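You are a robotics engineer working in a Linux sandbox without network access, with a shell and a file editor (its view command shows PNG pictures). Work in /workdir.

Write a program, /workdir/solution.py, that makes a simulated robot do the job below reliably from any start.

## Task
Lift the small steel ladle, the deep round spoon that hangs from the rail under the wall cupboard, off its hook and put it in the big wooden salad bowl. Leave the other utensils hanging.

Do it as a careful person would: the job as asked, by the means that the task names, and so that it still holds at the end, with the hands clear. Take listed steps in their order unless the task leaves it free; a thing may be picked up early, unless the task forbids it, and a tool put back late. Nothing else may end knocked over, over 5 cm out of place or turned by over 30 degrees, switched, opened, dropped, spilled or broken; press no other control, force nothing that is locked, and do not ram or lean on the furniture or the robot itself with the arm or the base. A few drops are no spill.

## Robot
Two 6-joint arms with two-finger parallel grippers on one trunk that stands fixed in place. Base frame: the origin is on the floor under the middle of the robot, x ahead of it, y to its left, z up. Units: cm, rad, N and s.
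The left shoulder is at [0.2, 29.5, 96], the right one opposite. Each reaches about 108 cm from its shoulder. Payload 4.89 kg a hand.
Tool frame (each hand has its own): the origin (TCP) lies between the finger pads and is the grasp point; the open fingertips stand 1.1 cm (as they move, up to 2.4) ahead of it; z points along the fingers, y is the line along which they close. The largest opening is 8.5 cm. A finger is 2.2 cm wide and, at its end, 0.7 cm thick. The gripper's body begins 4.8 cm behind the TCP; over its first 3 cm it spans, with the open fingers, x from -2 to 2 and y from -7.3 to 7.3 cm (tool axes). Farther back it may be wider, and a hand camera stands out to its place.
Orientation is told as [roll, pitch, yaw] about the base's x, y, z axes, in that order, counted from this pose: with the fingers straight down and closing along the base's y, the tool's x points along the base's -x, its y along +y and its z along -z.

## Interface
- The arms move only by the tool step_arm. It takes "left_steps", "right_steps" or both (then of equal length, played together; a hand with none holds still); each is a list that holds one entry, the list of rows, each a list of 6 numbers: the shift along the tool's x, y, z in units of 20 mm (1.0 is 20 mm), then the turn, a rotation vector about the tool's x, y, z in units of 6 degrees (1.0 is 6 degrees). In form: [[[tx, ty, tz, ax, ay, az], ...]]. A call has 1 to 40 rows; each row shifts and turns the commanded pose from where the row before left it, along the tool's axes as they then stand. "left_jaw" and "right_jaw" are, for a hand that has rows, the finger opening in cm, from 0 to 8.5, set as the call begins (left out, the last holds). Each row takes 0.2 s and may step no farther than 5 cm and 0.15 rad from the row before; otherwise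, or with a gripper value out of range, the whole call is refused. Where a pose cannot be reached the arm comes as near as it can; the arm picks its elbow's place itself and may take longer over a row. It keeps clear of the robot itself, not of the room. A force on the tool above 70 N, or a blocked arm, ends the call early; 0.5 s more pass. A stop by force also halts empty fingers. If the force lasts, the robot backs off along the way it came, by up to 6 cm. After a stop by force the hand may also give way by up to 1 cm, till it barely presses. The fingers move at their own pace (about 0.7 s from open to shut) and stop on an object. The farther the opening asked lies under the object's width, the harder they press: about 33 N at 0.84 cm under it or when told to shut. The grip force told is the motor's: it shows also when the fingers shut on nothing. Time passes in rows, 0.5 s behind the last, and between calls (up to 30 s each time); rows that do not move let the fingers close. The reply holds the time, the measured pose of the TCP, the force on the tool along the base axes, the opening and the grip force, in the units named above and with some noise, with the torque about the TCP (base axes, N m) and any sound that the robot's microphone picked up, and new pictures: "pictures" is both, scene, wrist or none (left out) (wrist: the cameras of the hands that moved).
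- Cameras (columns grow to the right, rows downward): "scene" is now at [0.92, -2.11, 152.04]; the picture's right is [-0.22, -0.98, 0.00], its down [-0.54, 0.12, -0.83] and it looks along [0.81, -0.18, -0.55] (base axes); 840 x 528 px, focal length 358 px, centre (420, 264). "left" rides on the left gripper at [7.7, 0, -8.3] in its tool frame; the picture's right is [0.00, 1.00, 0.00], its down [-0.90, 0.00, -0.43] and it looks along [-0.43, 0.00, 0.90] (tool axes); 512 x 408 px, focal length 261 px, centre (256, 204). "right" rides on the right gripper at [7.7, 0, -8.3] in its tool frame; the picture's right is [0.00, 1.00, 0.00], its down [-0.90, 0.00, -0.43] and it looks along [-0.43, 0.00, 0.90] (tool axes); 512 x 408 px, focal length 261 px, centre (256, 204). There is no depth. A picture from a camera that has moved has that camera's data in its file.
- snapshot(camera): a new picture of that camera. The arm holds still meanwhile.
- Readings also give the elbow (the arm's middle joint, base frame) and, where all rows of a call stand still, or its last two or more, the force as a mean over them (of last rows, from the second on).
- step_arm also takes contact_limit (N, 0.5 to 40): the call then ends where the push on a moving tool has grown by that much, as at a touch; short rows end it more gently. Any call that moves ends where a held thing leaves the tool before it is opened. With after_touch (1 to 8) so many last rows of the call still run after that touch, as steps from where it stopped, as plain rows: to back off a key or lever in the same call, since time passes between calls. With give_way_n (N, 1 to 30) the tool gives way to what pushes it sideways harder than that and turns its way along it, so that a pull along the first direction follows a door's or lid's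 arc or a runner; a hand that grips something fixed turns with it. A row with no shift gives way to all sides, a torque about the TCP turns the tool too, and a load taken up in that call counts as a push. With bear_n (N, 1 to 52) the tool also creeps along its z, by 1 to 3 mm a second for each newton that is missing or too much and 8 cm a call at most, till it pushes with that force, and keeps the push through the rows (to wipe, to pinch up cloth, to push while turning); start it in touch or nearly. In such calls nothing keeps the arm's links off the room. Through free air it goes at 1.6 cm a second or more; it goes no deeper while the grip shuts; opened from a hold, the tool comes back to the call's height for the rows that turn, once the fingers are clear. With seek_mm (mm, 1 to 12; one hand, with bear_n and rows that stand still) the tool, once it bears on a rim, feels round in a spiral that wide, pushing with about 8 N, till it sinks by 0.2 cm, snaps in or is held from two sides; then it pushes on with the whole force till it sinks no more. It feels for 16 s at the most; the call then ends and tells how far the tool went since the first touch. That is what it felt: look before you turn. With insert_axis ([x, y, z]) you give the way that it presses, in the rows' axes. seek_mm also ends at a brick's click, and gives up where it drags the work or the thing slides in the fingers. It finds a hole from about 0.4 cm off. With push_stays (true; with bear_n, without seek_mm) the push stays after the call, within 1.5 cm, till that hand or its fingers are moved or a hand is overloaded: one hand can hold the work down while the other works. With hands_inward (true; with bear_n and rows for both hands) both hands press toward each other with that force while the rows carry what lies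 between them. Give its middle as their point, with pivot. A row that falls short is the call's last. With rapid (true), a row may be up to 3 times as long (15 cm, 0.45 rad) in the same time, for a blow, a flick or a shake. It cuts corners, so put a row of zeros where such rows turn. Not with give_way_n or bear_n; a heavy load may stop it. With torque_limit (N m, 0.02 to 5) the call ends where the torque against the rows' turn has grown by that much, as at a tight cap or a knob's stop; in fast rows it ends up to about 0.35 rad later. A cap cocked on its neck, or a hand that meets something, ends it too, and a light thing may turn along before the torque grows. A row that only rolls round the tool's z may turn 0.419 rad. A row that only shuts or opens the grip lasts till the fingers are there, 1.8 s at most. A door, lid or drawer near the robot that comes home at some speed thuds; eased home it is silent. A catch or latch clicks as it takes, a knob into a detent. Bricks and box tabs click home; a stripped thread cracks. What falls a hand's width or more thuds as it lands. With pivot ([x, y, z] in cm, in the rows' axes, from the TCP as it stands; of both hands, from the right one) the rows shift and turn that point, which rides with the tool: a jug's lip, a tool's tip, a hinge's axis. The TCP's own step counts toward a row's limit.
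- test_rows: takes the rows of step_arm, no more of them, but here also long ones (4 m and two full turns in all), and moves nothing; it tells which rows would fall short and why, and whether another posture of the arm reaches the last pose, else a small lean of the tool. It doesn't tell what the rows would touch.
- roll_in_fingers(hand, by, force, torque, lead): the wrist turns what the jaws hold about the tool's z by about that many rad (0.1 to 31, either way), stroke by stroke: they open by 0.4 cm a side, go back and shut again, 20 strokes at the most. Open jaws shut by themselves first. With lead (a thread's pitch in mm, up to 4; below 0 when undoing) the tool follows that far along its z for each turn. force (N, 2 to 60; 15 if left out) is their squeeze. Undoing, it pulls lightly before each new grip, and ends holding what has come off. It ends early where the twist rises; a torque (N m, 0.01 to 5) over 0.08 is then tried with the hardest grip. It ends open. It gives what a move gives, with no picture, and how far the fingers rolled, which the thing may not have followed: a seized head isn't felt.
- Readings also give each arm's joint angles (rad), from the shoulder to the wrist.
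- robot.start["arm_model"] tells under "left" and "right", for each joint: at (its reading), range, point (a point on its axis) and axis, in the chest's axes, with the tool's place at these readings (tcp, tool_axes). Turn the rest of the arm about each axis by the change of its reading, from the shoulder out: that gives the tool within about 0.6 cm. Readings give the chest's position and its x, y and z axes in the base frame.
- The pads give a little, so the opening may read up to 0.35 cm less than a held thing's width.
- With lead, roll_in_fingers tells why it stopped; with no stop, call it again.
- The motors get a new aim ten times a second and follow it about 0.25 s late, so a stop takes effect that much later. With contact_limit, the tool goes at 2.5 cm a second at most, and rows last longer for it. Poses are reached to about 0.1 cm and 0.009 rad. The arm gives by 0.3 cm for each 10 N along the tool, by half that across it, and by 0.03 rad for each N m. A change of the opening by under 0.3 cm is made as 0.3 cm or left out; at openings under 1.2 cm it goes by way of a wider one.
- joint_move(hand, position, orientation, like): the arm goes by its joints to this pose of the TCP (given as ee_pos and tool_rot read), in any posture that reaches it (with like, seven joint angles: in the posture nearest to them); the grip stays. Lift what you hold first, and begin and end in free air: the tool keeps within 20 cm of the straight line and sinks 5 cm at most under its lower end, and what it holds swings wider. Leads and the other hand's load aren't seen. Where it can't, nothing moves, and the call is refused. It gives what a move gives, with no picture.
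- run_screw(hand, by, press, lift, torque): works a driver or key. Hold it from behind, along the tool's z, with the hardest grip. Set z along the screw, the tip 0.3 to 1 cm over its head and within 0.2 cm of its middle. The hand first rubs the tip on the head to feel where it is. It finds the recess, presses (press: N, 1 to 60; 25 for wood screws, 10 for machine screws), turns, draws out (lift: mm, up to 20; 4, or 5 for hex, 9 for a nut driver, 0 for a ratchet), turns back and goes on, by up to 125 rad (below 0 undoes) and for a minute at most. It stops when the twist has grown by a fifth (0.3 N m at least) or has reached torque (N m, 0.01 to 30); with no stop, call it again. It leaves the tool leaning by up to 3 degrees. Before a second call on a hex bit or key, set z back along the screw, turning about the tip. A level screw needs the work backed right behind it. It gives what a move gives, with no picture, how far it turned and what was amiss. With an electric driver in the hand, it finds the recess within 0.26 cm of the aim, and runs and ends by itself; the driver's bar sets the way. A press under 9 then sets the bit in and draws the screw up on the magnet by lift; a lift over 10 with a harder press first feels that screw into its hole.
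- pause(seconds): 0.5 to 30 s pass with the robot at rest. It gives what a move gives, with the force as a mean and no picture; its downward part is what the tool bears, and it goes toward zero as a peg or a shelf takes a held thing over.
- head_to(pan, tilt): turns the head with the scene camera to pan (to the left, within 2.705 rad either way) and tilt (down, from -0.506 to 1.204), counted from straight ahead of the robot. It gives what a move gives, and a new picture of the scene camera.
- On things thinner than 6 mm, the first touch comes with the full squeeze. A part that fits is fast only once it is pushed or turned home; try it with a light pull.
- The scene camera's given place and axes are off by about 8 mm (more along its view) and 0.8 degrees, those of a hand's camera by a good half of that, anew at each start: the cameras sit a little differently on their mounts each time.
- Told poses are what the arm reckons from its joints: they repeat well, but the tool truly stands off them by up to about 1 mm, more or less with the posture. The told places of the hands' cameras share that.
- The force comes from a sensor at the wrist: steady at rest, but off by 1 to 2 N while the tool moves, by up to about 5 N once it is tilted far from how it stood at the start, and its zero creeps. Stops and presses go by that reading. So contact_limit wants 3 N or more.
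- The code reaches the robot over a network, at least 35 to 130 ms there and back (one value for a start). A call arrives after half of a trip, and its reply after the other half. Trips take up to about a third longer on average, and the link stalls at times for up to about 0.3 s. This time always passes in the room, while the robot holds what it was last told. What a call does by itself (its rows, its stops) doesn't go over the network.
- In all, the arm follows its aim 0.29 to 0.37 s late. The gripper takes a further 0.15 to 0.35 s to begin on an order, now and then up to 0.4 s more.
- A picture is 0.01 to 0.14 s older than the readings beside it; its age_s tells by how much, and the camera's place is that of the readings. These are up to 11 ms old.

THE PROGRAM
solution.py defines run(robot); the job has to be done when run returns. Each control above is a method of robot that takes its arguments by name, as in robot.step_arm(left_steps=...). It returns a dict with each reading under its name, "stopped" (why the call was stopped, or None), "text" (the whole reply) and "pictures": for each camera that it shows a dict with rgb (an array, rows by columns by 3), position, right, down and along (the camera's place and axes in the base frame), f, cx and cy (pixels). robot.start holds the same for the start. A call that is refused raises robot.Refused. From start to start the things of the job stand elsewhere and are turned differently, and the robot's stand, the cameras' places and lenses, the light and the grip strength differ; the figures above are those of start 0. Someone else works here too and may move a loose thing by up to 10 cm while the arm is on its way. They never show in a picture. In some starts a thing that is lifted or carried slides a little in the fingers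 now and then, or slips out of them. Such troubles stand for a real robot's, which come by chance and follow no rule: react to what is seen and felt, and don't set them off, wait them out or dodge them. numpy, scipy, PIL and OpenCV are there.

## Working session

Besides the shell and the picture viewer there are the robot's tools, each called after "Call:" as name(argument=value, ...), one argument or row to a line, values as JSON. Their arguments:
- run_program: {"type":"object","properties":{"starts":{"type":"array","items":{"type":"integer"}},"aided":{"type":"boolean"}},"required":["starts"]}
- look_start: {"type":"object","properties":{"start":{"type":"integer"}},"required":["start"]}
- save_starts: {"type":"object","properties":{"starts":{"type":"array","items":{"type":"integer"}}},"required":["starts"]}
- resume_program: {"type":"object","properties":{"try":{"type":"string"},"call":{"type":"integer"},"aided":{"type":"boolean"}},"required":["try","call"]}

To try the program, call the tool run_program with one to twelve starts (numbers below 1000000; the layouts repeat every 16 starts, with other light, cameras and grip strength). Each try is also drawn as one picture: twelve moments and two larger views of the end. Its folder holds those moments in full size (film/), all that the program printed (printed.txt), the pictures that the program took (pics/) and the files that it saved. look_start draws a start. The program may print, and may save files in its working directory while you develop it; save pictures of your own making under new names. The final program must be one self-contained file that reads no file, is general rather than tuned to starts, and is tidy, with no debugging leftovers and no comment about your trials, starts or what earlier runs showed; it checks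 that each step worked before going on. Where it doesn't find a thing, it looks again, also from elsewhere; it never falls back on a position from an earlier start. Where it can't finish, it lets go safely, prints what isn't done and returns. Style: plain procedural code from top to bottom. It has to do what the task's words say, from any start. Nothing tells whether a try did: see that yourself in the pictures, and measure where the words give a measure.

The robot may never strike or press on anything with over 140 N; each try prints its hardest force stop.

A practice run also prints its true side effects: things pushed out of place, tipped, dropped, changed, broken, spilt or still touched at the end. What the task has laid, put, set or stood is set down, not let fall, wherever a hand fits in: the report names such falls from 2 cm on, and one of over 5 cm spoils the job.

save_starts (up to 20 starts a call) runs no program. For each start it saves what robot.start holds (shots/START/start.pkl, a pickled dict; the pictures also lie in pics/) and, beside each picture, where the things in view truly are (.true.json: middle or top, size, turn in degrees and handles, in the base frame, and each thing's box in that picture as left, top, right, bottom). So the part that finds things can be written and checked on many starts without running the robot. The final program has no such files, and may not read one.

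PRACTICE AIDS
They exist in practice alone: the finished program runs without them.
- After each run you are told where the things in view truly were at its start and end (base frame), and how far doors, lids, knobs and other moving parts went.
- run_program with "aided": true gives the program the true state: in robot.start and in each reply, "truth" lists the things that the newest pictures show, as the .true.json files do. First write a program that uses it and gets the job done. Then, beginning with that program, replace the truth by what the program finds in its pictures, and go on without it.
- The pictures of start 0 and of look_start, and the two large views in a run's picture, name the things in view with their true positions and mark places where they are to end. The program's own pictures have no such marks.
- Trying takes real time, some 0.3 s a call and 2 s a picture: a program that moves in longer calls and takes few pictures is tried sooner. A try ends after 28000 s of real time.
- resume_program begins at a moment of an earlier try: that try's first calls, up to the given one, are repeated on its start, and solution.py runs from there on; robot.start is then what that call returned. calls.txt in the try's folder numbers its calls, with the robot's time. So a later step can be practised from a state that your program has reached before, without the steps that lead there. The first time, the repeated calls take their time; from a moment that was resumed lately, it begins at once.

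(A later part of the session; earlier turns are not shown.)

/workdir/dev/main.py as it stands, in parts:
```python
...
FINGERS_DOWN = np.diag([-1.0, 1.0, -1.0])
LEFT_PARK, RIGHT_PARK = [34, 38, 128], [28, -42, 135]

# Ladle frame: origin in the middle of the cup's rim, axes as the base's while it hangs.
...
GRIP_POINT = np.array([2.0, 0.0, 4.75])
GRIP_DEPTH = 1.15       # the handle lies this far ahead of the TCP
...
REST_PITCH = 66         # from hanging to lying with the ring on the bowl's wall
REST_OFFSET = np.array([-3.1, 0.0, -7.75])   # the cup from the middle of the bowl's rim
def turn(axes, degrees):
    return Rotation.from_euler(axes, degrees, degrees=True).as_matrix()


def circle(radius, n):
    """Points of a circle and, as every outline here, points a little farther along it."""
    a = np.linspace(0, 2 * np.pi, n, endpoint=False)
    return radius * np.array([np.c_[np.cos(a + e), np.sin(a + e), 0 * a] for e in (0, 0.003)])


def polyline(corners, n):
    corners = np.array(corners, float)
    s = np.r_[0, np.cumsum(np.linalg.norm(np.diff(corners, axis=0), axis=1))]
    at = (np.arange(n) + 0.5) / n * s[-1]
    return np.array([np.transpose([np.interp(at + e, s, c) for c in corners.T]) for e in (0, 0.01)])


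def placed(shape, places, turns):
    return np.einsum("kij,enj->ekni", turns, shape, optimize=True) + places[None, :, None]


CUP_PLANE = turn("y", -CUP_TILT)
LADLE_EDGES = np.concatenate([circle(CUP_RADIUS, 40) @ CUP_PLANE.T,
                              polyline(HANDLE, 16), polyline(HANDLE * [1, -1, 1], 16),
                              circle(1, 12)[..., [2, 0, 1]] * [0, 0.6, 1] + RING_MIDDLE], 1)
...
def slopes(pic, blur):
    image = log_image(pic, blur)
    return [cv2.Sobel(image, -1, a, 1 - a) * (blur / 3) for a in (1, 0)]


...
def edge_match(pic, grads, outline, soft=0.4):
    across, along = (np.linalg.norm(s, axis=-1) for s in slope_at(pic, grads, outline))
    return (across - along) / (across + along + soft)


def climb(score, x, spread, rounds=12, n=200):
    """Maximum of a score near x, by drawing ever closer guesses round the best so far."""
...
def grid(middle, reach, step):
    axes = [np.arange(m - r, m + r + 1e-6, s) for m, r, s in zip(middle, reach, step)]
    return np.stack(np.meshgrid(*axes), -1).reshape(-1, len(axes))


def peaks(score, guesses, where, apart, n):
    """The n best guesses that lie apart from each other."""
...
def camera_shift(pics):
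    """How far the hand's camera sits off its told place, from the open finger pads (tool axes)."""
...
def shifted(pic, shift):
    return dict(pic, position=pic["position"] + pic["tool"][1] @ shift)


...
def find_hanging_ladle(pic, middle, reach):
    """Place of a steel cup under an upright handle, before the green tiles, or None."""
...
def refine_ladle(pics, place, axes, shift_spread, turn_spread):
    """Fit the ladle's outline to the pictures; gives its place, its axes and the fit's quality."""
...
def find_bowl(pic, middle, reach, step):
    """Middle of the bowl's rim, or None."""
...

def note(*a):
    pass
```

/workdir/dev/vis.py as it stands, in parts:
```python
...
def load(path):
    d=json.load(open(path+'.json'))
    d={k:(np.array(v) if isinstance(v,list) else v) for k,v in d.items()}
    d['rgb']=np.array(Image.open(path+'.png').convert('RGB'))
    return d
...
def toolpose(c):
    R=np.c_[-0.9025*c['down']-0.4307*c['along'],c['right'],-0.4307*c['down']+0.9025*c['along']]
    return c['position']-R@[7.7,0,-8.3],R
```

View /workdir/runs/007_start3/film.png

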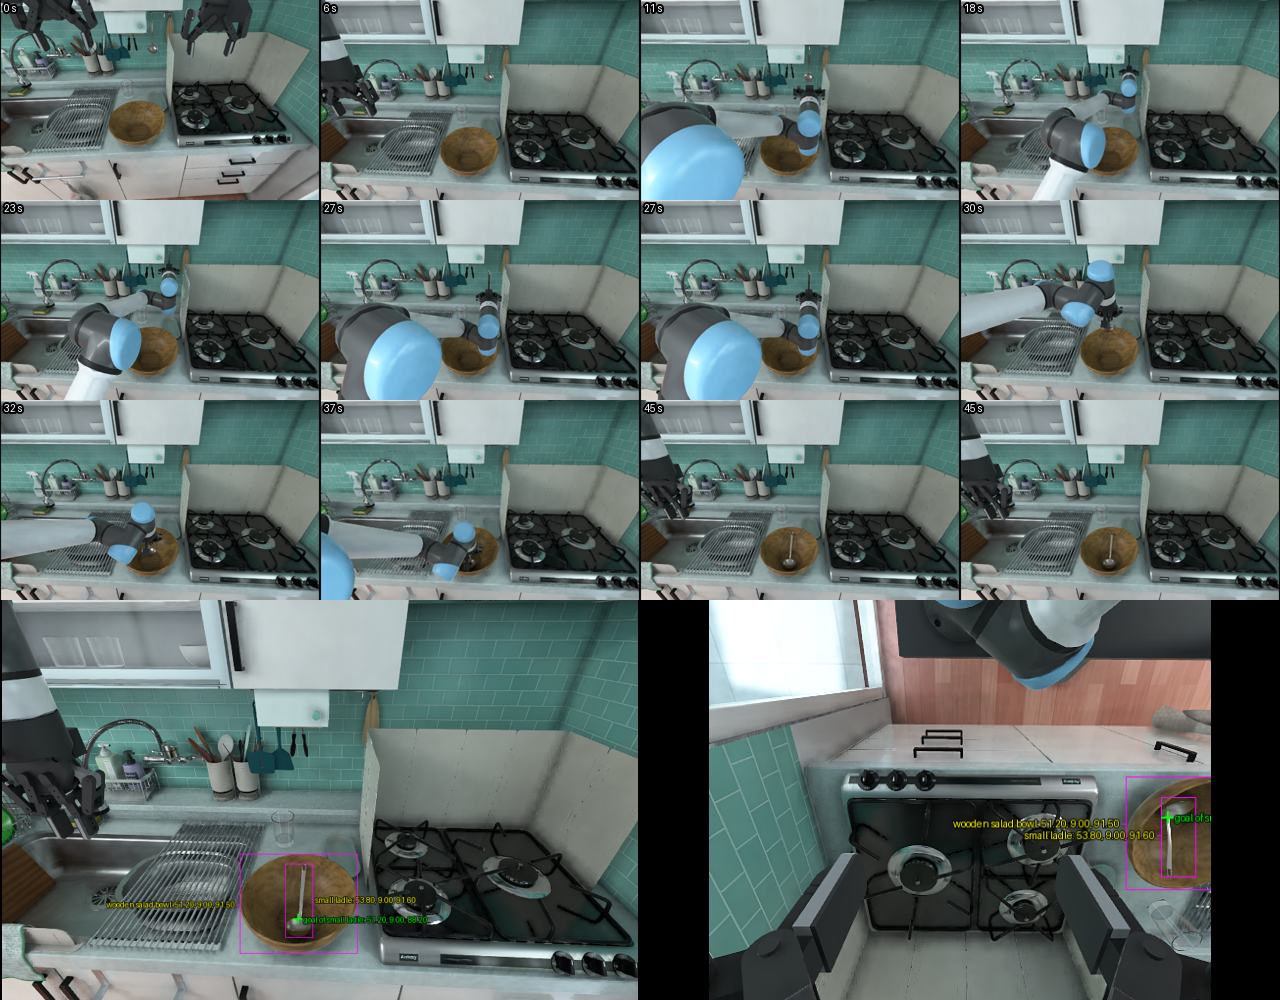

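```bash
cd /workdir; cat runs/007_start3/calls.txt; cat runs/007_start3/log.txt; ls runs/007_start3/pics | grep png; cat runs/007_start3/printed.txt; python3 -c "
import json
print(json.dumps(json.load(open('shots/3/pics/000_scene.true.json')))[:4000])"
```

```text
1 2.7 s step_arm
2 4.9 s step_arm
3 6.1 s head_to
4 6.2 s test_rows
5 8.4 s step_arm
6 11.2 s step_arm
7 12.9 s step_arm
8 14.2 s step_arm
9 16.1 s step_arm
10 17.5 s step_arm
11 18.6 s step_arm
12 21.3 s step_arm
13 22.7 s step_arm
14 24.6 s step_arm
15 26.8 s step_arm
16 29.6 s step_arm
17 31.6 s step_arm
18 32.9 s step_arm
19 36.7 s step_arm
20 38.2 s step_arm
21 41.1 s step_arm
22 44.6 s step_arm
move right [ 28 -42 135] -> [ 27.9  -41.95 135.09] rot err 0.004 F [-0.2, -0.4, 0.4] M [0.06, -0.01, 0.0] w 8.53 0.0 None
move left [ 34  38 128] -> [ 33.96  38.03 127.98] rot err 0.003 F [0.1, 0.2, 0.5] M [-0.02, -0.01, -0.01] w 8.53 0.0 None
move left [ 48  22 124] -> [ 48.01  21.95 124.05] rot err 0.006 F [0.1, -1.2, -1.4] M [0.13, -0.14, 0.19] w 8.53 0.1 None
move left [ 66.4   0.2 121. ] -> [ 66.31   0.14 120.92] rot err 0.003 F [-1.0, -5.4, -3.0] M [0.06, -0.48, 0.86] w 8.53 0.2 None
move left [ 79.4   0.2 121. ] -> [ 79.38   0.2  121.06] rot err 0.004 F [-1.2, -5.6, -3.1] M [0.04, -0.49, 0.88] w 8.53 0.0 None
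move left [ 87.4   0.2 121. ] -> [ 87.48   0.22 121.01] rot err 0.009 F [-1.4, -6.0, -3.2] M [0.04, -0.52, 0.94] w 4.03 0.0 None
move left [ 93.4   0.2 121. ] -> [ 93.36   0.25 121.  ] rot err 0.005 F [-1.9, -6.0, -2.5] M [0.04, -0.44, 0.95] w 4.03 0.1 None
move left [ 93.4   0.2 121. ] -> [ 93.47   0.16 121.04] rot err 0.006 F [-1.7, -6.0, -2.6] M [0.02, -0.43, 0.94] w 0.78 32.3 None
move left [ 93.4   0.2 121.5] -> [ 93.36   0.15 121.51] rot err 0.004 F [-1.2, -6.0, -3.4] M [0.06, -0.47, 0.94] w 0.78 31.8 None
move left [ 91.3   0.2 123.3] -> [ 91.26   0.25 123.32] rot err 0.004 F [-0.7, -5.7, -3.3] M [0.05, -0.46, 0.88] w 0.78 31.8 None
move left [ 89.4   0.2 123.3] -> [ 89.48   0.24 123.32] rot err 0.009 F [-0.6, -6.0, -3.1] M [0.05, -0.41, 0.94] w 0.78 32.0 None
move left [ 83.4  -0.3 118. ] -> [ 83.3   -0.34 118.  ] rot err 0.006 F [-0.8, -6.0, -2.5] M [0.05, -0.36, 0.93] w 0.78 31.6 None
move left [ 69.4   0.2 117. ] -> [ 69.38   0.25 117.04] rot err 0.005 F [-0.8, -5.5, -3.3] M [0.04, -0.45, 0.87] w 0.78 31.9 None
move left [ 54.2   9.  112. ] -> [ 54.11   8.99 112.06] rot err 0.002 F [0.1, -0.9, -1.6] M [0.12, -0.09, 0.09] w 0.78 31.6 None
move left [52.7  9.  98.5] -> [52.76  9.03 98.5 ] rot err 0.002 F [-0.1, -0.8, -1.5] M [0.1, -0.09, 0.11] w 0.78 32.1 None
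move left [52.7  9.  94.5] -> [52.67  9.03 94.49] rot err 0.002 F [-0.1, -0.9, -1.2] M [0.12, -0.08, 0.12] w 0.78 32.1 None
move left [52.7  9.  88.5] -> [52.61  9.04 90.35] rot err 0.002 F [0.0, -0.9, -1.6] M [0.1, -0.1, 0.11] w 0.78 31.4 stopped in row 16 (left hand): the force on the tool changed by as much as was asked; the commanded pose now lies on the row's line, as far along as the tool got
move left [52.61  9.04 90.35] -> [52.62  9.04 90.37] rot err 0.007 F [-0.2, -0.9, -0.7] M [0.12, -0.09, 0.09] w 3.01 0.1 None
move left [ 52.61   9.04 112.35] -> [ 52.58   8.94 112.27] rot err 0.002 F [0.0, -0.4, -1.1] M [0.06, -0.07, 0.08] w 3.01 0.1 None
move left [ 34  38 128] -> [ 34.04  37.92 128.23] rot err 0.005 F [0.3, 0.0, 0.2] M [-0.02, 0.05, 0.02] w 3.01 0.0 None
000_left.png
000_right.png
000_scene.png
003_scene.png
006_left.png
008_left.png
009_left.png
010_left.png
011_left.png
015_left.png
015_scene.png
017_left.png
017_scene.png
018_left.png
018_scene.png
019_left.png
019_scene.png
021_left.png
023_left.png
024_left.png
025_scene.png
yaw 0
18 w0.78 [-1.6  0.  -1. ] -90 42|23 w0.78 [-1.5  0.1 -1. ] -90 43|27 w0.78 [-1.6  0.  -1. ] -90 42|30 w0.78 [-1.5  0.  -1. ] -90 23|37 w0.78 [-1.7 -0.  -0.9] -90 27|38 w3.01 [-1.6 -0.  -0.6] -90 27|{"time_s": 0.0, "things": [{"name": "small ladle", "centre": [92.5, 0.2, 122.6], "size": [6.6, 15.4, 14.0], "yaw": -90.0, "tilt": 42, "foot_top_z": [112.2, 132.9], "box": [387, 51, 415, 143]}, {"name": "wooden salad bowl", "centre": [51.2, 9.0, 91.5], "size": [28.0, 27.6, 11.0], "yaw": -90.0, "tilt": 0, "foot_top_z": [86.0, 97.0], "box": [283, 265, 435, 386]}, {"name": "paper towel box door", "centre": [77.6, 11.9, 134.3], "handles": [[75.7, 6.0, 133.1]], "moves": "turns", "axis": [0.0, 0.0, -1.0], "pivot": [77.7, 21.5, 129.7], "now":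 0.0, "shut_open": [0.0, 100.0], "box": [270, 28, 384, 88]}]}
```

```bash
cd /workdir/dev; python3 -c "
from PIL import Image
d='../runs/007_start3/pics/'
fs=['006','008','009','011','015','017','018','019','021','023','024']
W=Image.new('RGB',(512*4,408*3))
for i,f in enumerate(fs): W.paste(Image.open(d+f+'_left.png'),(512*(i%4),408*(i//4)))
W.save('z.png')"
```

```text
(no output)
```

View /workdir/dev/z.png

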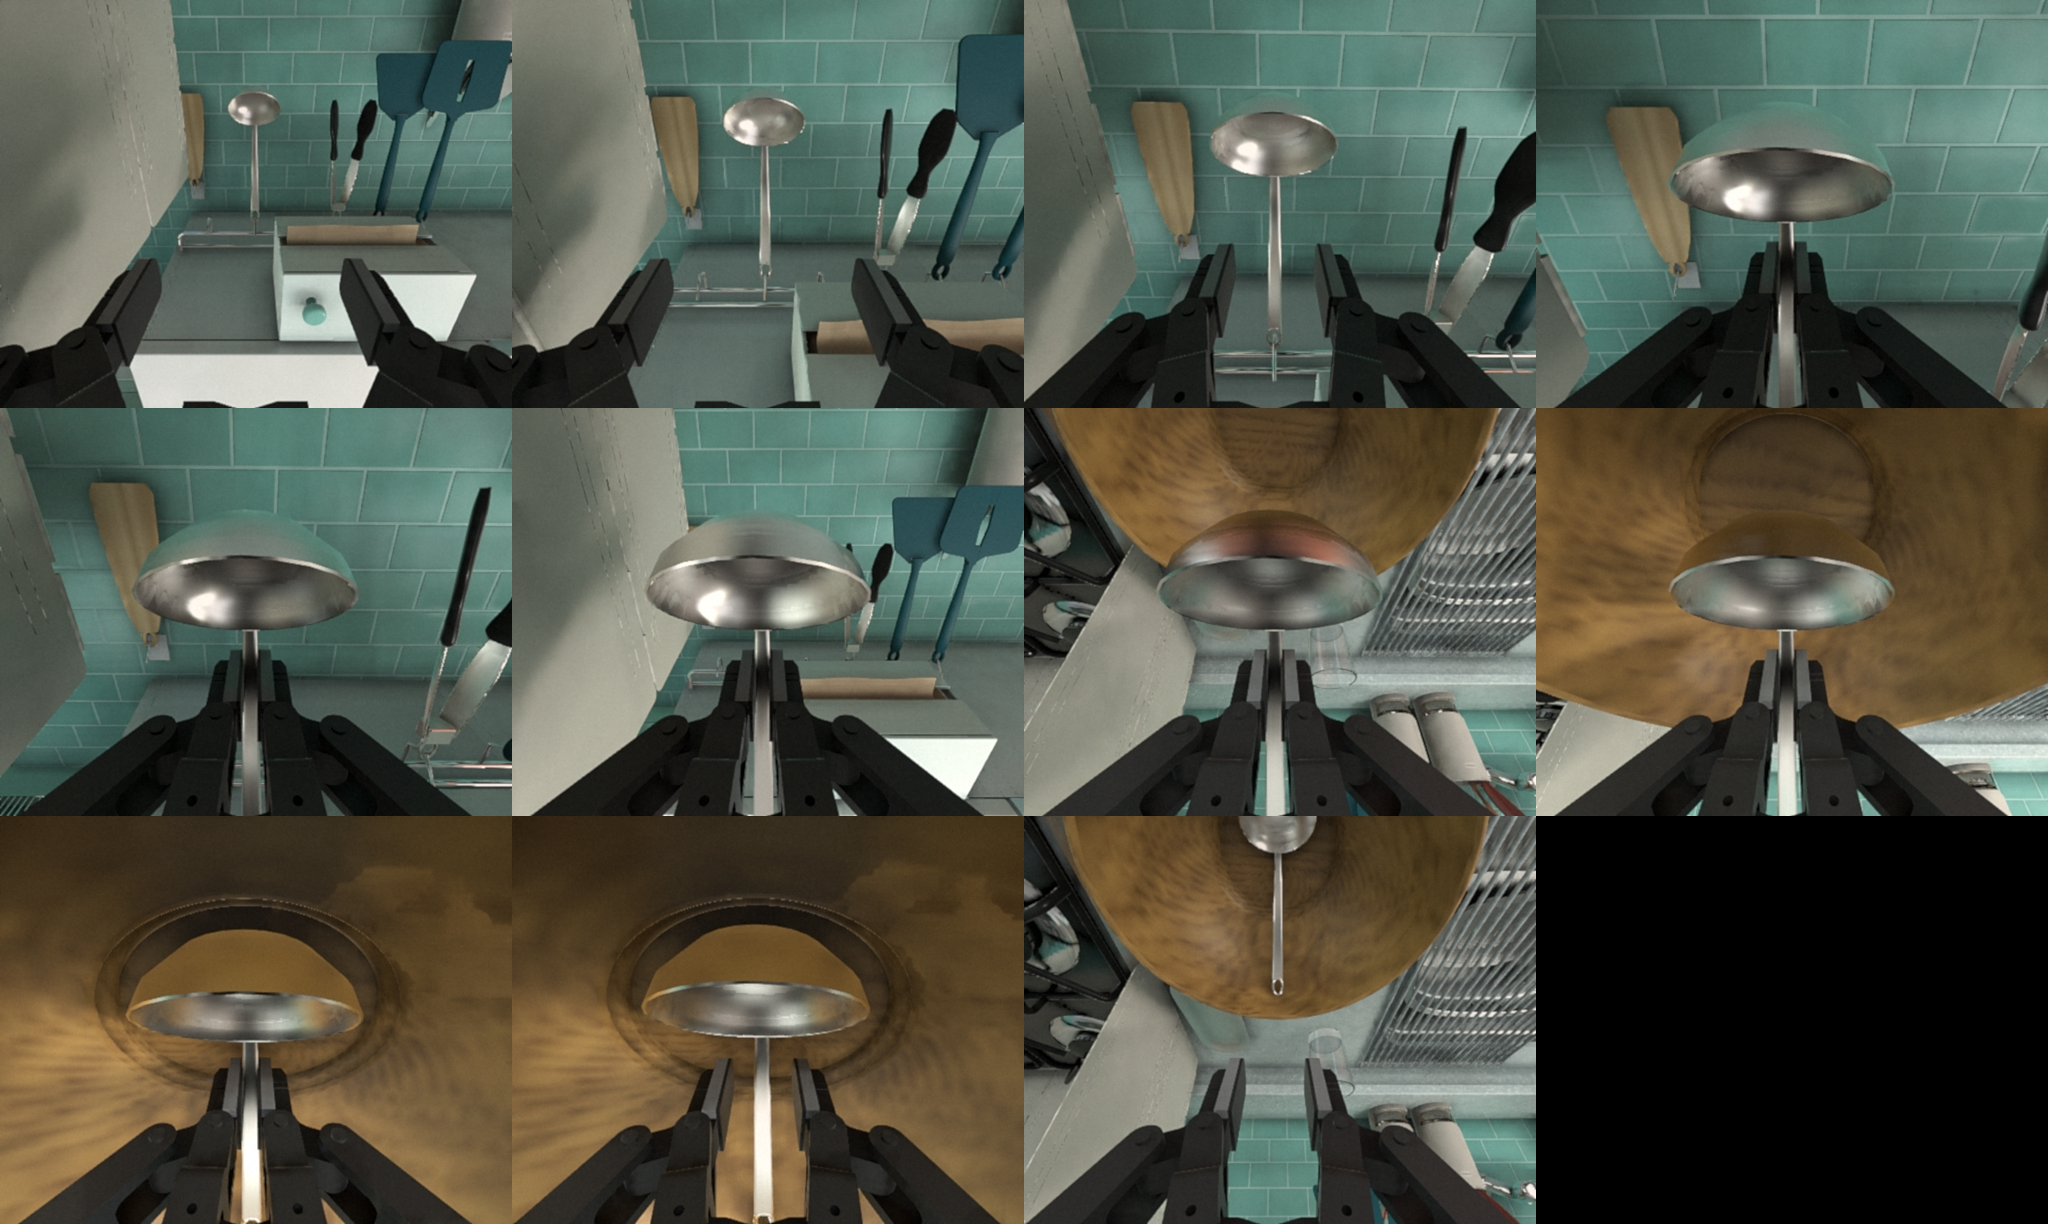

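```bash
cd /workdir/dev; python3 - <<'E'
s=open('main.py').read()
s=s[:s.index('def note(')]
open('vision_part.py','w').write(s)
E
cat > motion_part.py <<'E'
def held_ladle(pic, place, axes):
    """Fit the cup's rim to a hand's picture. The ladle can slide and swing between the pads only."""
    origin, tool = pic["tool"]
    rim = LADLE_EDGES[:, :40]

    def poses(x):
        swing = Rotation.from_rotvec(x[:, 3:], degrees=True).as_matrix()
        return swing @ place + x[:, :3], swing @ axes

    def score(x):
        places, turns = poses(x)
        return edge_match(pic, grads, placed(rim, places @ tool.T + origin, tool @ turns)).mean(-1)
    grads = slopes(pic, 4)
    guesses = grid([0] * 6, [2.4, 0, 1.5, 0, 36, 0], [0.2, 1, 0.25, 1, 3, 1])
    fits = []
    for x in peaks(score, guesses, guesses * [1, 1, 1, 0, 0.1, 0], 0.8, 3):
        for blur, share in ((3, 1), (1.2, 0.3)):
            grads = slopes(pic, blur)
            x, quality = climb(score, x, share * np.array([0.2, 0.1, 0.2, 1, 2, 1]))
        fits.append((quality, x))
    quality, x = max(fits, key=lambda f: f[0])
    note("held", quality, x, [f[0] for f in fits])
    return [v[0] for v in poses(x[None])] if quality > 0.3 else [place, axes]


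# ---------------------------------------------------------------- moves

def aim(pitch, yaw):
    """Tool axes: pitch 0 is fingers down, -90 is fingers ahead with the camera below."""
    return turn("yz", [pitch, yaw]) @ FINGERS_DOWN


def tool_pose(now, hand="left"):
    return np.array(now[hand + "_ee_pos"]), Rotation.from_euler("xyz", now[hand + "_tool_rot"]).as_matrix() @ FINGERS_DOWN


def rows_between(start, end, stride):
    shift = end[0] - start[0]
    swing = Rotation.from_matrix(start[1].T @ end[1]).as_rotvec()
    n = int(max(np.linalg.norm(shift) / stride, np.linalg.norm(swing) / 0.12)) + 1
    return [[*(Rotation.from_rotvec(-swing * i / n).apply(shift @ start[1]) / n / 2).tolist(),
             *(np.degrees(swing) / n / 6).tolist()] for i in range(n)]


def move(robot, now, place, axes, stride=3.0, hand="left", **options):
    """Go straight to a pose; tells whether the hand got there."""
    rows = rows_between(tool_pose(now, hand), (np.array(place), axes), stride)
    for i in range(0, len(rows), 40):
        now.update(robot.step_arm(**{hand + "_steps": [rows[i:i + 40]]}, **options))
        note("move", hand, np.array(place), tool_pose(now, hand)[0], now[hand + "_contact_force"], now[hand + "_width"], now[hand + "_gripper_force"], now["stopped"])
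        if now["stopped"]:
            return False
    return np.linalg.norm(tool_pose(now, hand)[0] - place) < 1


def set_jaw(robot, now, opening):
    now.update(robot.step_arm(left_steps=[[[0] * 6] * 3], left_jaw=opening))
    note("jaw", opening, now["left_width"], now["left_gripper_force"], now["stopped"])


def look(robot, now):
    """A picture of the left hand's camera, with the hand at rest."""
    now.update(robot.step_arm(left_steps=[[[0] * 6]], pictures="wrist"))
    return shifted(dict(now["pictures"]["left"], tool=tool_pose(now)), now["camera shift"])


def holding(now):
    return 0.25 < now["left_width"] < 1.5


def need(condition, trouble):
    if not condition:
        raise RuntimeError(trouble)


# ---------------------------------------------------------------- steps

def park(robot, now):
    need(move(robot, now, LEFT_PARK, FINGERS_DOWN, left_jaw=8.5), "the left arm is blocked")


def survey(robot, find):
    """Look over the counter with the head, in several directions if need be."""
    for pan, tilt in HEAD_VIEWS:
        place = find(robot.head_to(pan=pan, tilt=tilt)["pictures"]["scene"])
        if place is not None:
            return place
    return None


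def reach_yaw(robot, now, point):
    """The straightest way to come at a point on the rail that the arm can manage."""
    for yaw in range(0, -11, -2):
        axes = aim(-90, yaw)
        rows = rows_between(tool_pose(now), (point - GRIP_DEPTH * axes[:, 2], axes), 5)
        if "every row is in reach" in robot.test_rows(left_steps=[rows]):
            break
    return yaw


def grip_hanging_ladle(robot, now, place):
    """Close in on the ladle, measuring on the way; gives its pose in the hand, or None."""
    need(move(robot, now, OVER_COUNTER, aim(-40, 0), left_jaw=8.5), "the way to the rail is blocked")
    for offset in ([-28, 3, -1], [-32, 7, -4], [-25, 5, 0]):
        need(move(robot, now, place + GRIP_POINT + offset, aim(-90, 0)), "the way to the rail is blocked")
        pics = [look(robot, now)]
        seen = find_hanging_ladle(pics[0], place, [12, 7, 7])
        if seen is not None:
            break
    else:
        return None
    tool = aim(-90, reach_yaw(robot, now, seen + GRIP_POINT + [0.8, 0, 0.5]))
    need(move(robot, now, seen + GRIP_POINT + [-15, 1, 0], tool), "the way to the ladle is blocked")
    pics.append(look(robot, now))
    shift = camera_shift(pics)
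    now["camera shift"] = now["camera shift"] + shift
    pics = [shifted(pic, shift) for pic in pics]
    place = find_hanging_ladle(pics[0], seen, [4, 3, 3])
    if place is None:
        return None
    place, axes, quality = refine_ladle(pics, place, np.eye(3), [0.8, 0.2, 0.3], [1, 1, 3])
    if quality < 0.2:
        return None
    set_jaw(robot, now, 4)
    need(move(robot, now, place + axes @ GRIP_POINT - [7, 0, 0], tool, 2), "the way to the ladle is blocked")
    pics.append(look(robot, now))
    place, axes, quality = refine_ladle(pics, place, axes, [0.3, 0.1, 0.1], [1, 1, 2])
    grip = place + axes @ GRIP_POINT - GRIP_DEPTH * tool[:, 2]
    if quality > 0.2 and move(robot, now, grip, tool, 0.5, contact_limit=6):
        set_jaw(robot, now, 0)
        if 0.6 < now["left_width"] < 1.1:
            return held_ladle(look(robot, now), tool.T @ (place - grip), aim(-90, 0).T)
        set_jaw(robot, now, 4)
    return None


def unhook(robot, now):
    """Lead the ring up over the hook's prong, then out from under the towel box."""
    grip, tool = tool_pose(now)
    for offset in ([0, 0, 0.55], [-2.1, 0, 2.3], [-4, 0, 2.3]):
        if not move(robot, now, grip + offset, tool, 0.3, contact_limit=8):
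            return False
    return (move(robot, now, grip + [-10, -0.5, -3], tool, 1.5)
            and move(robot, now, grip + [-24, 0, -4], tool, 2) and holding(now))


def resting_pose(bowl, held):
    """The tool's pose at which the held ladle lies in the bowl."""
    tool = turn("y", REST_PITCH) @ held[1].T
    return bowl + REST_OFFSET - tool @ held[0], tool


def lay_in_bowl(robot, now, held, bowl):
    for _ in range(5):
        rest, tool = resting_pose(bowl, held)
        if not (move(robot, now, rest + [0, 0, 21], tool, 2) and holding(now)):
            return False
        pic = look(robot, now)
        held = held_ladle(pic, *held)
        rough = survey(robot, lambda pic: find_bowl(pic, *BOWL_ZONE))
        need(rough is not None, "the bowl is not to be seen")
        seen = find_bowl(pic, rough, [5, 5, 3], 1)
        moved = seen is None or np.linalg.norm(seen - bowl) > 4
        bowl = rough if seen is None else seen
        if moved:
            continue
        rest, tool = resting_pose(bowl, held)
        if not move(robot, now, rest + [0, 0, 12], tool, 2):
            continue
        move(robot, now, rest - [0, 0, 2], tool, 0.4, contact_limit=3)
        place = tool_pose(now)[0]
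        note("touch", place - rest)
        if holding(now) and now["stopped"] and abs(place[2] - rest[2]) < 1.5:
            set_jaw(robot, now, 3)
            need(move(robot, now, place + [0, 0, 22], tool, 2), "the hand is caught in the bowl")
            return True
        move(robot, now, place + [0, 0, 12], tool, 2)
    return False


def run(robot):
    now = dict(robot.start, **{"camera shift": np.zeros(3)})
    move(robot, now, RIGHT_PARK, FINGERS_DOWN, hand="right")
    park(robot, now)
    bowl = survey(robot, lambda pic: find_bowl(pic, *BOWL_ZONE))
    ladle = survey(robot, lambda pic: find_hanging_ladle(pic, *RAIL_ZONE))
    held = grip_hanging_ladle(robot, now, ladle)
    if held is None:
        print("no grip")
        return
    ok = unhook(robot, now) and lay_in_bowl(robot, now, held, bowl)
    if not ok:
        print("FAILED", now["stopped"], now["left_width"], tool_pose(now)[0])
        look(robot, now)
        robot.head_to(pan=0.05, tilt=0.52)
        return
    look(robot, now)
    park(robot, now)
    robot.head_to(pan=0.05, tilt=0.52)
E
python3 - <<'E'
s=open('vision_part.py').read()
s=s.replace('''LEFT_PARK, RIGHT_PARK = [34, 38, 128], [28, -42, 135]
''','''LEFT_PARK, RIGHT_PARK, OVER_COUNTER = [34, 38, 128], [28, -42, 135], [48, 22, 124]
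HEAD_VIEWS = [(0.05, 0.52), (-0.2, 0.4), (0.3, 0.65), (0.05, 0.3), (0.05, 0.8)]   # pan, tilt
RAIL_ZONE = [92, 0, 118], [20, 45, 15]      # middle, reach
BOWL_ZONE = [55, 5, 97], [30, 40, 6], 2     # middle, reach, step
''')
open('vision_part.py','w').write(s)
E
cat > build.sh <<'E'
#!/bin/bash
# dev build: with notes;  "final": notes stripped
cd /workdir/dev
if [ "$1" = final ]; then cat vision_part.py motion_part.py | grep -v '^ *note(' > ../solution.py
else cat vision_part.py motion_part.py notes.py $1 > ../solution.py; fi
cat vision_part.py motion_part.py notes.py > main.py
E
cat > notes.py <<'E'


np.set_printoptions(precision=2, suppress=True, linewidth=200)
def note(*a):
    def f(v):
        if isinstance(v, (float, np.floating)): return '%.2f' % v
        if isinstance(v, list) and v and isinstance(v[0], (float, np.floating)): return str(np.array(v))
        return str(v)[:110]
    print(*map(f, a), file=open('log.txt', 'a'))
E
chmod +x build.sh; ./build.sh
cat > t3.py <<'E'
from vis import *
import main as M
import glob,pickle,time,json
N=[]
M.note=lambda *a:N.append(a)
def wl(f):
    c=load(f[:-4]); c['tool']=toolpose(c); return c
for d in sorted(glob.glob('../runs/00[67]_*')):
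    w=[wl(f) for f in sorted(glob.glob(d+'/pics/*left.png'))[1:]]
    sh=M.camera_shift(w[:2]); w=[M.shifted(x,sh) for x in w]
    ax=M.aim(-90,0).T; pl=np.array([0,0,1.15])-ax@M.GRIP_POINT
    print(d)
    for k in (4,5,6,7,8,9):
        t=time.time();M.held_ladle(w[k],pl,ax); print('   ','%.2f'%N[-1][1],N[-1][2],np.array(N[-1][3]),'%.1f'%(time.time()-t))
E
python3 t3.py
```

```text
../runs/006_start0
    0.42 [ 0.32 -1.04 -0.05 -3.91  4.85  5.36] [0.42 0.26 0.26] 0.2
    0.42 [  0.32   0.08  -0.27 -16.92   3.81  -5.88] [0.42 0.24 0.29] 0.2
    0.32 [-1.17 -0.79  3.12 -1.9  15.22 10.35] [0.28 0.27 0.32] 0.2
    0.19 [ 0.09  0.03  1.24  3.05  3.8  -1.57] [0.14 0.11 0.19] 0.2
    0.17 [ 2.71  0.08  0.91 -6.23 28.5   1.02] [0.17 0.17 0.12] 0.2
    0.16 [ 1.69 -0.22 -1.1  -1.63 -4.8   2.03] [0.15 0.11 0.16] 0.2
../runs/006_start1
    0.47 [ 0.4  -0.19 -0.35 -1.62  3.85  1.09] [0.47 0.31 0.29] 0.2
    0.41 [ 0.26  0.13  0.07 -3.15  3.42 -3.4 ] [0.31 0.41 0.4 ] 0.2
    0.31 [ 0.11 -0.28  0.86  2.81 10.76  2.68] [0.31 0.31 0.28] 0.2
    0.50 [ 0.39  0.18 -0.3  -4.32  4.5  -2.26] [0.5  0.31 0.5 ] 0.2
    0.46 [ 0.45 -0.09 -0.42 -1.47  3.97  0.3 ] [0.46 0.46 0.32] 0.2
    0.58 [ 0.66 -0.24 -0.17 -0.43 -3.96  1.52] [0.58 0.58 0.58] 0.2
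../runs/006_start2
    0.29 [ 0.54 -0.2  -0.36 -6.04  5.54  2.7 ] [0.23 0.29 0.24] 0.2
    0.26 [ 0.97 -0.31 -1.14 -6.45  2.73  4.35] [0.15 0.2  0.26] 0.2
    0.33 [ 0.36 -0.66  0.13 -6.89  5.96  5.58] [0.27 0.33 0.21] 0.2
    0.19 [-0.61  0.1  -1.13  1.71  6.03 -1.68] [0.14 0.18 0.19] 0.2
    0.14 [  2.34   0.22   1.17  -0.91 -26.42  -3.13] [0.14 0.14 0.13] 0.2
    0.17 [  1.03  -0.01  -1.69  -2.31 -20.17  -2.04] [0.15 0.16 0.17] 0.2
../runs/007_start16
    0.32 [-0.19 -0.3   0.68 -5.34 -0.3   4.35] [0.29 0.32 0.28] 0.2
    0.34 [-0.1  -0.47  0.62 -1.95  1.57  5.9 ] [0.34 0.2  0.32] 0.2
    0.37 [-0.06 -0.24  0.27 -0.65  0.58 -0.03] [0.29 0.3  0.37] 0.2
    0.39 [-0.09 -0.2   0.31 -4.46 -0.3  -2.34] [0.38 0.29 0.39] 0.2
    0.42 [ 0.01 -0.8   0.19  1.33  0.47  3.83] [0.42 0.36 0.42] 0.2
    0.44 [ 0.03 -0.39 -0.18 -3.67  3.81  1.51] [0.27 0.44 0.44] 0.2
../runs/007_start18
    0.47 [ 0.12 -0.62  0.01 -4.97  0.83  3.27] [0.47 0.18 0.47] 0.2
    0.41 [ 0.11 -0.08 -0.02 -8.18  0.16 -1.61] [0.18 0.32 0.41] 0.2
    0.49 [ 0.12 -0.17 -0.01 -8.08  0.24 -1.  ] [0.43 0.33 0.49] 0.2
    0.41 [ 0.06 -0.55  0.23 -6.06  0.39  1.2 ] [0.41 0.25 0.29] 0.2
    0.48 [ 0.2  -1.01 -0.03 -0.89  0.53  6.37] [0.35 0.48 0.21] 0.2
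    0.45 [ 0.14 -1.02 -0.15 -1.99  4.51  6.29] [0.21 0.35 0.45] 0.2
../runs/007_start3
    0.38 [-0.18  0.1   0.52 -4.   -1.38  0.78] [0.38 0.29 0.28] 0.2
    0.36 [-0.04  0.12  0.27 -5.29 -0.19 -0.52] [0.29 0.29 0.36] 0.2
    0.39 [-0.08 -0.29  0.29  0.37 -0.73  0.48] [0.3  0.39 0.27] 0.2
    0.48 [ 0.1   0.28 -0.04 -2.97  1.37 -2.89] [0.48 0.48 0.32] 0.2
    0.42 [ 0.16  0.02 -0.13 -0.28  0.73 -0.47] [0.42 0.42 0.42] 0.2
    0.44 [-0.01  0.1  -0.27 -1.99  4.11 -1.43] [0.44 0.33 0.28] 0.2
../runs/007_start5
    0.38 [-0.09  0.06  0.42 -2.11 -0.97  0.98] [0.38 0.37 0.26] 0.2
    0.36 [ 0.06 -0.    0.09 -3.15  0.25 -0.46] [0.36 0.25 0.17] 0.2
    0.43 [ 0.1   0.29  0.07 -4.2   0.26 -2.57] [0.32 0.43 0.27] 0.2
    0.45 [ 0.24  0.04 -0.11  5.2  -2.22  1.44] [0.45 0.44 0.45] 0.2
    0.50 [ 0.25  0.17 -0.07  5.07 -2.33  0.01] [0.5 0.5 0.5] 0.2
    0.53 [ 0.2   0.34 -0.12  3.53 -0.13 -1.3 ] [0.53 0.53 0.4 ] 0.2
../runs/007_start6
    0.51 [-0.02 -0.09 -0.05  1.39  0.66  0.74] [0.51 0.32 0.33] 0.2
    0.44 [ 0.01 -0.09 -0.06  1.69  1.06  1.27] [0.44 0.29 0.32] 0.2
    0.43 [ 0.   -0.11  0.01  1.99  1.15  1.22] [0.29 0.43 0.26] 0.2
    0.39 [-0.07  0.46  0.24  0.05 -1.55 -1.28] [0.33 0.39 0.28] 0.2
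    0.46 [ 0.16  0.37 -0.24  0.53 -0.7  -1.96] [0.46 0.44 0.37] 0.2
    0.44 [ 0.12  0.22 -0.28  3.25  1.13 -0.26] [0.44 0.41 0.28] 0.2
../runs/007_start7
    0.39 [ 0.07  0.22  0.08 -2.37 -0.45 -1.9 ] [0.39 0.37 0.38] 0.2
    0.40 [ 0.09  0.15  0.07 -2.08 -0.31 -1.02] [0.4  0.25 0.4 ] 0.2
    0.47 [ 0.22 -0.16 -0.15  2.66  0.17  1.45] [0.43 0.47 0.3 ] 0.2
    0.36 [ 0.11 -0.35  0.07  1.41 -0.35  3.18] [0.31 0.35 0.36] 0.2
    0.47 [ 0.21  0.03 -0.14  0.52 -0.04 -0.17] [0.47 0.47 0.47] 0.2
    0.49 [ 0.1   0.04 -0.26  0.8   2.88 -0.06] [0.49 0.25 0.49] 0.2
../runs/007_start8
    0.45 [ 0.16 -0.1  -0.04 -0.8  -0.    0.05] [0.45 0.37 0.34] 0.2
    0.41 [ 0.15 -0.04 -0.06 -1.27 -0.71 -0.55] [0.27 0.41 0.26] 0.2
    0.32 [-0.21  0.01  0.71 -0.71 -3.69  0.49] [0.32 0.28 0.32] 0.2
    0.33 [-0.2  -0.09  0.69  0.65 -5.05  2.79] [0.28 0.31 0.33] 0.2
    0.47 [ 0.21  0.12 -0.13 -1.62 -0.31 -1.67] [0.45 0.47 0.45] 0.2
    0.49 [ 0.1  -0.03 -0.22  0.02  2.9  -0.06] [0.49 0.29 0.26] 0.2
../runs/007_start9
    0.40 [ 0.02 -0.17  0.15  0.78 -0.01  1.87] [0.4  0.37 0.3 ] 0.2
    0.39 [-0.01  0.46  0.19 -5.67 -0.46 -3.92] [0.39 0.34 0.39] 0.2
    0.44 [ 0.12  0.11 -0.02  0.36  0.31 -0.96] [0.27 0.44 0.38] 0.2
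    0.40 [-0.18  0.05  0.36 -0.59 -1.13 -1.88] [0.4  0.25 0.22] 0.2
    0.45 [ 0.15  0.2  -0.09 -0.91  0.49 -2.17] [0.45 0.45 0.34] 0.2
    0.45 [-0.06 -0.06 -0.23  3.36  4.06  1.18] [0.45 0.31 0.3 ] 0.2
```

```bash
cd /workdir/dev; python3 - <<'E'
s=open('motion_part.py').read()
a=s.index('def held_ladle'); b=s.index('# ---------------------------------------------------------------- moves')
s=s[:a]+'''def held_ladle(pic, place, axes):
    """Refit the ladle's pose in the tool's frame by its rim; it can slide and swing between the pads."""
    origin, tool = pic["tool"]

    def poses(x):
        swing = turn("y", x[:, 3:])
        return swing @ place + x[:, :3], swing @ axes

    def score(x):
        places, turns = poses(x)
        return edge_match(pic, grads, placed(RIM, places @ tool.T + origin, tool @ turns)).mean(-1)
    grads = slopes(pic, 3)
    guesses = grid([0, 0, 0, 0], [2.4, 0, 1.6, 36], [0.2, 1, 0.2, 3])
    fits = []
    for x in [np.zeros(4)] + peaks(score, guesses, guesses * [1, 1, 1, 0.1], 0.8, 3):
        for blur, share in ((3, 1), (1.2, 0.3)):
            grads = slopes(pic, blur)
            x, quality = climb(score, x, share * np.array([0.2, 0.1, 0.2, 2]))
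        fits.append((quality - 0.02 * np.linalg.norm(x * [1, 3, 1, 0.1]), x))
    quality, x = max(fits, key=lambda f: f[0])
    note("held", quality, x, [f[0] for f in fits])
    return [v[0] for v in poses(x[None])] if quality > 0.28 else [place, axes]


'''+s[b:]
open('motion_part.py','w').write(s)
s=open('vision_part.py').read()
s=s.replace('''LADLE_EDGES = np.concatenate([circle(CUP_RADIUS, 40) @ CUP_PLANE.T,
                              polyline(HANDLE, 16), polyline''','''RIM = circle(CUP_RADIUS, 40) @ CUP_PLANE.T
LADLE_EDGES = np.concatenate([RIM, polyline(HANDLE, 16), polyline''')
open('vision_part.py','w').write(s)
E
./build.sh; python3 t3.py | sed -n '22,80p'
```

```text
../runs/007_start16
    0.31 [-0.18 -0.31  0.43 -0.47] [0.31 0.21 0.16 0.26] 0.3
    0.31 [-0.15 -0.33  0.38 -0.21] [0.31 0.22 0.31 0.22] 0.2
    0.35 [-0.17 -0.27  0.41 -0.48] [0.35 0.21 0.35 0.26] 0.3
    0.32 [ 0.48  0.1  -0.87 -1.3 ] [0.28 0.32 0.32 0.19] 0.2
    0.32 [-0.06 -0.46  0.32  0.04] [0.32 0.32 0.23 0.31] 0.2
    0.26 [-0.14 -0.43  0.39  4.  ] [0.26 0.2  0.23 0.22] 0.2
../runs/007_start18
    0.23 [ 0.   -0.64  0.84  0.56] [0.22 0.23 0.17 0.23] 0.2
    0.22 [ 0.29  0.15 -0.35 -0.45] [0.22 0.22 0.18 0.19] 0.2
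    0.26 [ 0.59 -0.09 -0.83 -5.05] [0.26 0.26 0.26 0.24] 0.2
    0.22 [ 0.27 -0.52 -0.02 -4.63] [0.21 0.21 0.22 0.22] 0.2
    0.23 [-0.23 -0.16  0.78  0.41] [0.23 0.23 0.23 0.22] 0.2
    0.18 [ 0.61 -0.03 -1.08 -3.03] [0.17 0.18 0.17 0.17] 0.3
../runs/007_start3
    0.41 [ 0.03 -0.03 -0.03  0.49] [0.41 0.41 0.25 0.25] 0.2
    0.37 [ 0.04 -0.06 -0.04  0.61] [0.37 0.21 0.37 0.25] 0.2
    0.43 [ 0.17 -0.02 -0.1   0.97] [0.43 0.43 0.26 0.25] 0.3
    0.46 [ 0.07 -0.02 -0.01  1.14] [0.46 0.46 0.3  0.3 ] 0.2
    0.41 [ 0.16 -0.03 -0.13  0.68] [0.41 0.41 0.34 0.32] 0.3
    0.41 [ 0.   -0.04 -0.27  4.22] [0.41 0.41 0.2  0.27] 0.3
../runs/007_start5
    0.33 [-0.17  0.2   0.49 -0.97] [0.33 0.33 0.33 0.21] 0.3
    0.35 [ 0.12 -0.04 -0.03  0.73] [0.35 0.35 0.22 0.18] 0.2
    0.44 [ 0.12 -0.05 -0.02  0.8 ] [0.44 0.31 0.25 0.44] 0.2
    0.32 [ 0.19  0.24  0.14 -3.02] [0.32 0.32 0.32 0.24] 0.2
    0.36 [ 0.19  0.22  0.02 -3.09] [0.36 0.35 0.36 0.27] 0.3
    0.37 [ 0.56 -0.09 -0.9  -2.33] [0.33 0.37 0.33 0.37] 0.2
../runs/007_start6
    0.48 [-0.02  0.01 -0.03  0.69] [0.45 0.48 0.26 0.45] 0.3
    0.43 [ 0.02  0.01 -0.07  1.27] [0.43 0.43 0.24 0.24] 0.2
    0.41 [-0.01  0.04 -0.02  0.92] [0.41 0.26 0.41 0.22] 0.2
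    0.36 [-0.01  0.37  0.19 -0.81] [0.36 0.29 0.21 0.24] 0.2
    0.38 [ 0.12  0.21 -0.12 -0.62] [0.38 0.38 0.38 0.31] 0.3
    0.30 [ 0.06  0.25 -0.11  0.99] [0.3  0.3  0.3  0.23] 0.3
../runs/007_start7
    0.34 [-0.    0.18  0.21 -2.54] [0.34 0.34 0.34 0.34] 0.3
    0.34 [-0.02  0.15  0.27 -1.42] [0.34 0.34 0.21 0.34] 0.3
    0.40 [ 0.07  0.2   0.14 -1.37] [0.4  0.4  0.36 0.26] 0.2
    0.29 [-0.04  0.11  0.32 -1.82] [0.29 0.26 0.28 0.28] 0.3
    0.46 [ 0.21  0.03 -0.13 -0.  ] [0.46 0.46 0.46 0.46] 0.3
    0.46 [ 0.1   0.04 -0.26  2.82] [0.46 0.46 0.46 0.26] 0.3
../runs/007_start8
    0.42 [ 0.2  -0.05 -0.14 -0.46] [0.42 0.42 0.29 0.26] 0.3
    0.41 [ 0.2  -0.03 -0.14 -0.47] [0.41 0.22 0.41 0.2 ] 0.2
    0.36 [ 0.05 -0.27  0.23 -1.62] [0.36 0.31 0.24 0.36] 0.2
    0.38 [ 0.03 -0.15  0.16 -1.01] [0.38 0.32 0.26 0.31] 0.3
    0.44 [ 0.2  -0.05 -0.14 -0.39] [0.44 0.44 0.44 0.44] 0.2
    0.48 [ 0.1  -0.04 -0.22  2.94] [0.48 0.48 0.27 0.23] 0.2
../runs/007_start9
    0.43 [ 0.01 -0.09  0.04  0.15] [0.43 0.43 0.27 0.28] 0.2
    0.39 [ 0.02 -0.08 -0.01 -0.34] [0.39 0.39 0.33 0.3 ] 0.2
    0.38 [ 0.08 -0.03  0.04  0.88] [0.38 0.38 0.24 0.3 ] 0.2
    0.37 [-0.06 -0.01  0.13 -0.22] [0.37 0.37 0.22 0.16] 0.2
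    0.40 [ 0.11  0.06 -0.03  0.13] [0.4  0.4  0.39 0.39] 0.2
    0.34 [-0.15 -0.01 -0.07  4.09] [0.34 0.34 0.24 0.21] 0.2
```

Call:
run_program(
  starts=[10,11,12,13],
)

```text
start 10: the program ran to its end; ended at 65 s after 31 calls; force stops 0; side effects: none; picture: runs/008_start10/film.png
truly, at the start (base frame, cm): small ladle middle [92.5, 5.2, 122.6], turned -90.0 degrees; wooden salad bowl middle [51.6, 14.0, 91.5], turned -90.0 degrees; paper towel box door middle [77.6, 17.0, 134.3], turned to 0.0 degrees (shut 0.0, open 100.0)
truly, at the end (base frame, cm): small ladle middle [54.4, 13.8, 91.8], turned -89.0 degrees; wooden salad bowl middle [51.6, 14.0, 91.5], turned -90.0 degrees
truly, parts that move: paper towel box door turns from 0 (shut) to 100 (open) degrees: 0 at the start, 0 to 0 on the way, 0 at the end; first screen leaf turns from 0 (shut) to 165 (open) degrees: 0 at the start, 0 to 0 on the way, 0 at the end; ninth rack link turns from 0 (shut) to 85 (open) degrees: -0 at the start, -0 to -0 on the way, -0 at the end; second screen leaf turns from 0 (shut) to 85 (open) degrees: 0 at the start, 0 to 0 on the way, 0 at the end; silicone tipped tongs arm turns from 0 (shut) to 12 (open) degrees: -0 at the start, -0 to -0 on the way, -0 at the end; third screen leaf turns from 0 (shut) to 165 (open) degrees: -0 at the start, -0 to -0 on the way, -0 at the end; eighth rack link turns from 0 (shut) to 85 (open) degrees: -0 at the start, -0 to -0 on the way, -0 at the end; seventh rack link turns from 0 (shut) to 85 (open) degrees: 0 at the start, 0 to 0 on the way, 0 at the end

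start 11: the program ran to its end; ended at 64 s after 31 calls; force stops 0; side effects: none; picture: runs/008_start11/film.png
truly, at the start (base frame, cm): small ladle middle [92.5, 0.2, 122.6], turned -90.0 degrees; wooden salad bowl middle [50.7, 9.7, 91.5], turned -81.0 degrees; paper towel box door middle [77.6, 11.9, 134.3], turned to 0.0 degrees (shut 0.0, open 100.0); first screen leaf middle [70.4, -9.0, 105.5], turned to 0.0 degrees (shut 0.0, open 165.0)
truly, at the end (base frame, cm): small ladle middle [53.6, 9.5, 91.7], turned -91.0 degrees; wooden salad bowl middle [50.7, 9.7, 91.5], turned -81.0 degrees
truly, parts that move: paper towel box door turns from 0 (shut) to 100 (open) degrees: 0 at the start, 0 to 0 on the way, 0 at the end; first screen leaf turns from 0 (shut) to 165 (open) degrees: 0 at the start, 0 to 0 on the way, 0 at the end; ninth rack link turns from 0 (shut) to 85 (open) degrees: -0 at the start, -0 to -0 on the way, -0 at the end; eighth rack link turns from 0 (shut) to 85 (open) degrees: -0 at the start, -0 to -0 on the way, -0 at the end; seventh rack link turns from 0 (shut) to 85 (open) degrees: 0 at the start, 0 to 0 on the way, 0 at the end; second screen leaf turns from 0 (shut) to 85 (open) degrees: 0 at the start, 0 to 0 on the way, 0 at the end; silicone tipped tongs arm turns from 0 (shut) to 12 (open) degrees: -0 at the start, -0 to -0 on the way, -0 at the end; third screen leaf turns from 0 (shut) to 165 (open) degrees: -0 at the start, -0 to -0 on the way, -0 at the end

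start 12: the program ran to its end; ended at 63 s after 31 calls; force stops 0; side effects: none; picture: runs/008_start12/film.png
truly, at the start (base frame, cm): small ladle middle [92.5, 0.2, 122.6], turned -90.0 degrees; wooden salad bowl middle [51.0, 11.7, 91.5], turned 95.0 degrees
truly, at the end (base frame, cm): small ladle middle [53.9, 11.6, 91.8], turned -87.0 degrees; wooden salad bowl middle [51.0, 11.7, 91.5], turned 95.0 degrees
truly, parts that move: paper towel box door turns from 0 (shut) to 100 (open) degrees: 0 at the start, 0 to 0 on the way, 0 at the end; first screen leaf turns from 0 (shut) to 165 (open) degrees: 0 at the start, 0 to 0 on the way, 0 at the end; ninth rack link turns from 0 (shut) to 85 (open) degrees: -0 at the start, -0 to -0 on the way, -0 at the end; eighth rack link turns from 0 (shut) to 85 (open) degrees: -0 at the start, -0 to -0 on the way, -0 at the end; seventh rack link turns from 0 (shut) to 85 (open) degrees: 0 at the start, 0 to 0 on the way, 0 at the end; second screen leaf turns from 0 (shut) to 85 (open) degrees: 0 at the start, 0 to 0 on the way, 0 at the end; silicone tipped tongs arm turns from 0 (shut) to 12 (open) degrees: -0 at the start, -0 to -0 on the way, -0 at the end; third screen leaf turns from 0 (shut) to 165 (open) degrees: -0 at the start, -0 to -0 on the way, -0 at the end

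start 13: the program ran to its end; ended at 63 s after 31 calls; force stops 0; side effects: none; picture: runs/008_start13/film.png
truly, at the start (base frame, cm): small ladle middle [87.5, -4.8, 122.6], turned -90.0 degrees; wooden salad bowl middle [45.0, 2.8, 91.5], turned -177.0 degrees; paper towel box door middle [72.6, 7.0, 134.3], turned to 0.0 degrees (shut 0.0, open 100.0); paper towel middle [76.7, 6.5, 129.7], its own corners [[78.7, 14.0, 127.7], [78.4, -1.0, 127.7], [73.4, -1.0, 130.1], [73.4, 14.0, 130.1]], 74% lying open; first screen leaf middle [65.4, -14.0, 105.5], turned to 0.0 degrees (shut 0.0, open 165.0)
truly, at the end (base frame, cm): small ladle middle [47.5, 2.5, 91.6], turned -87.0 degrees; wooden salad bowl middle [45.0, 2.8, 91.5], turned -177.0 degrees
truly, parts that move: paper towel box door turns from 0 (shut) to 100 (open) degrees: 0 at the start, 0 to 0 on the way, 0 at the end; first screen leaf turns from 0 (shut) to 165 (open) degrees: 0 at the start, 0 to 0 on the way, 0 at the end; ninth rack link turns from 0 (shut) to 85 (open) degrees: -0 at the start, -0 to -0 on the way, -0 at the end; eighth rack link turns from 0 (shut) to 85 (open) degrees: -0 at the start, -0 to -0 on the way, -0 at the end; seventh rack link turns from 0 (shut) to 85 (open) degrees: 0 at the start, 0 to 0 on the way, 0 at the end; sixth rack link turns from 0 (shut) to 85 (open) degrees: -0 at the start, -0 to -0 on the way, -0 at the end; fifth rack link turns from 0 (shut) to 85 (open) degrees: -0 at the start, -0 to -0 on the way, -0 at the end; silicone tipped tongs arm turns from 0 (shut) to 12 (open) degrees: -0 at the start, -0 to -0 on the way, -0 at the end
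```

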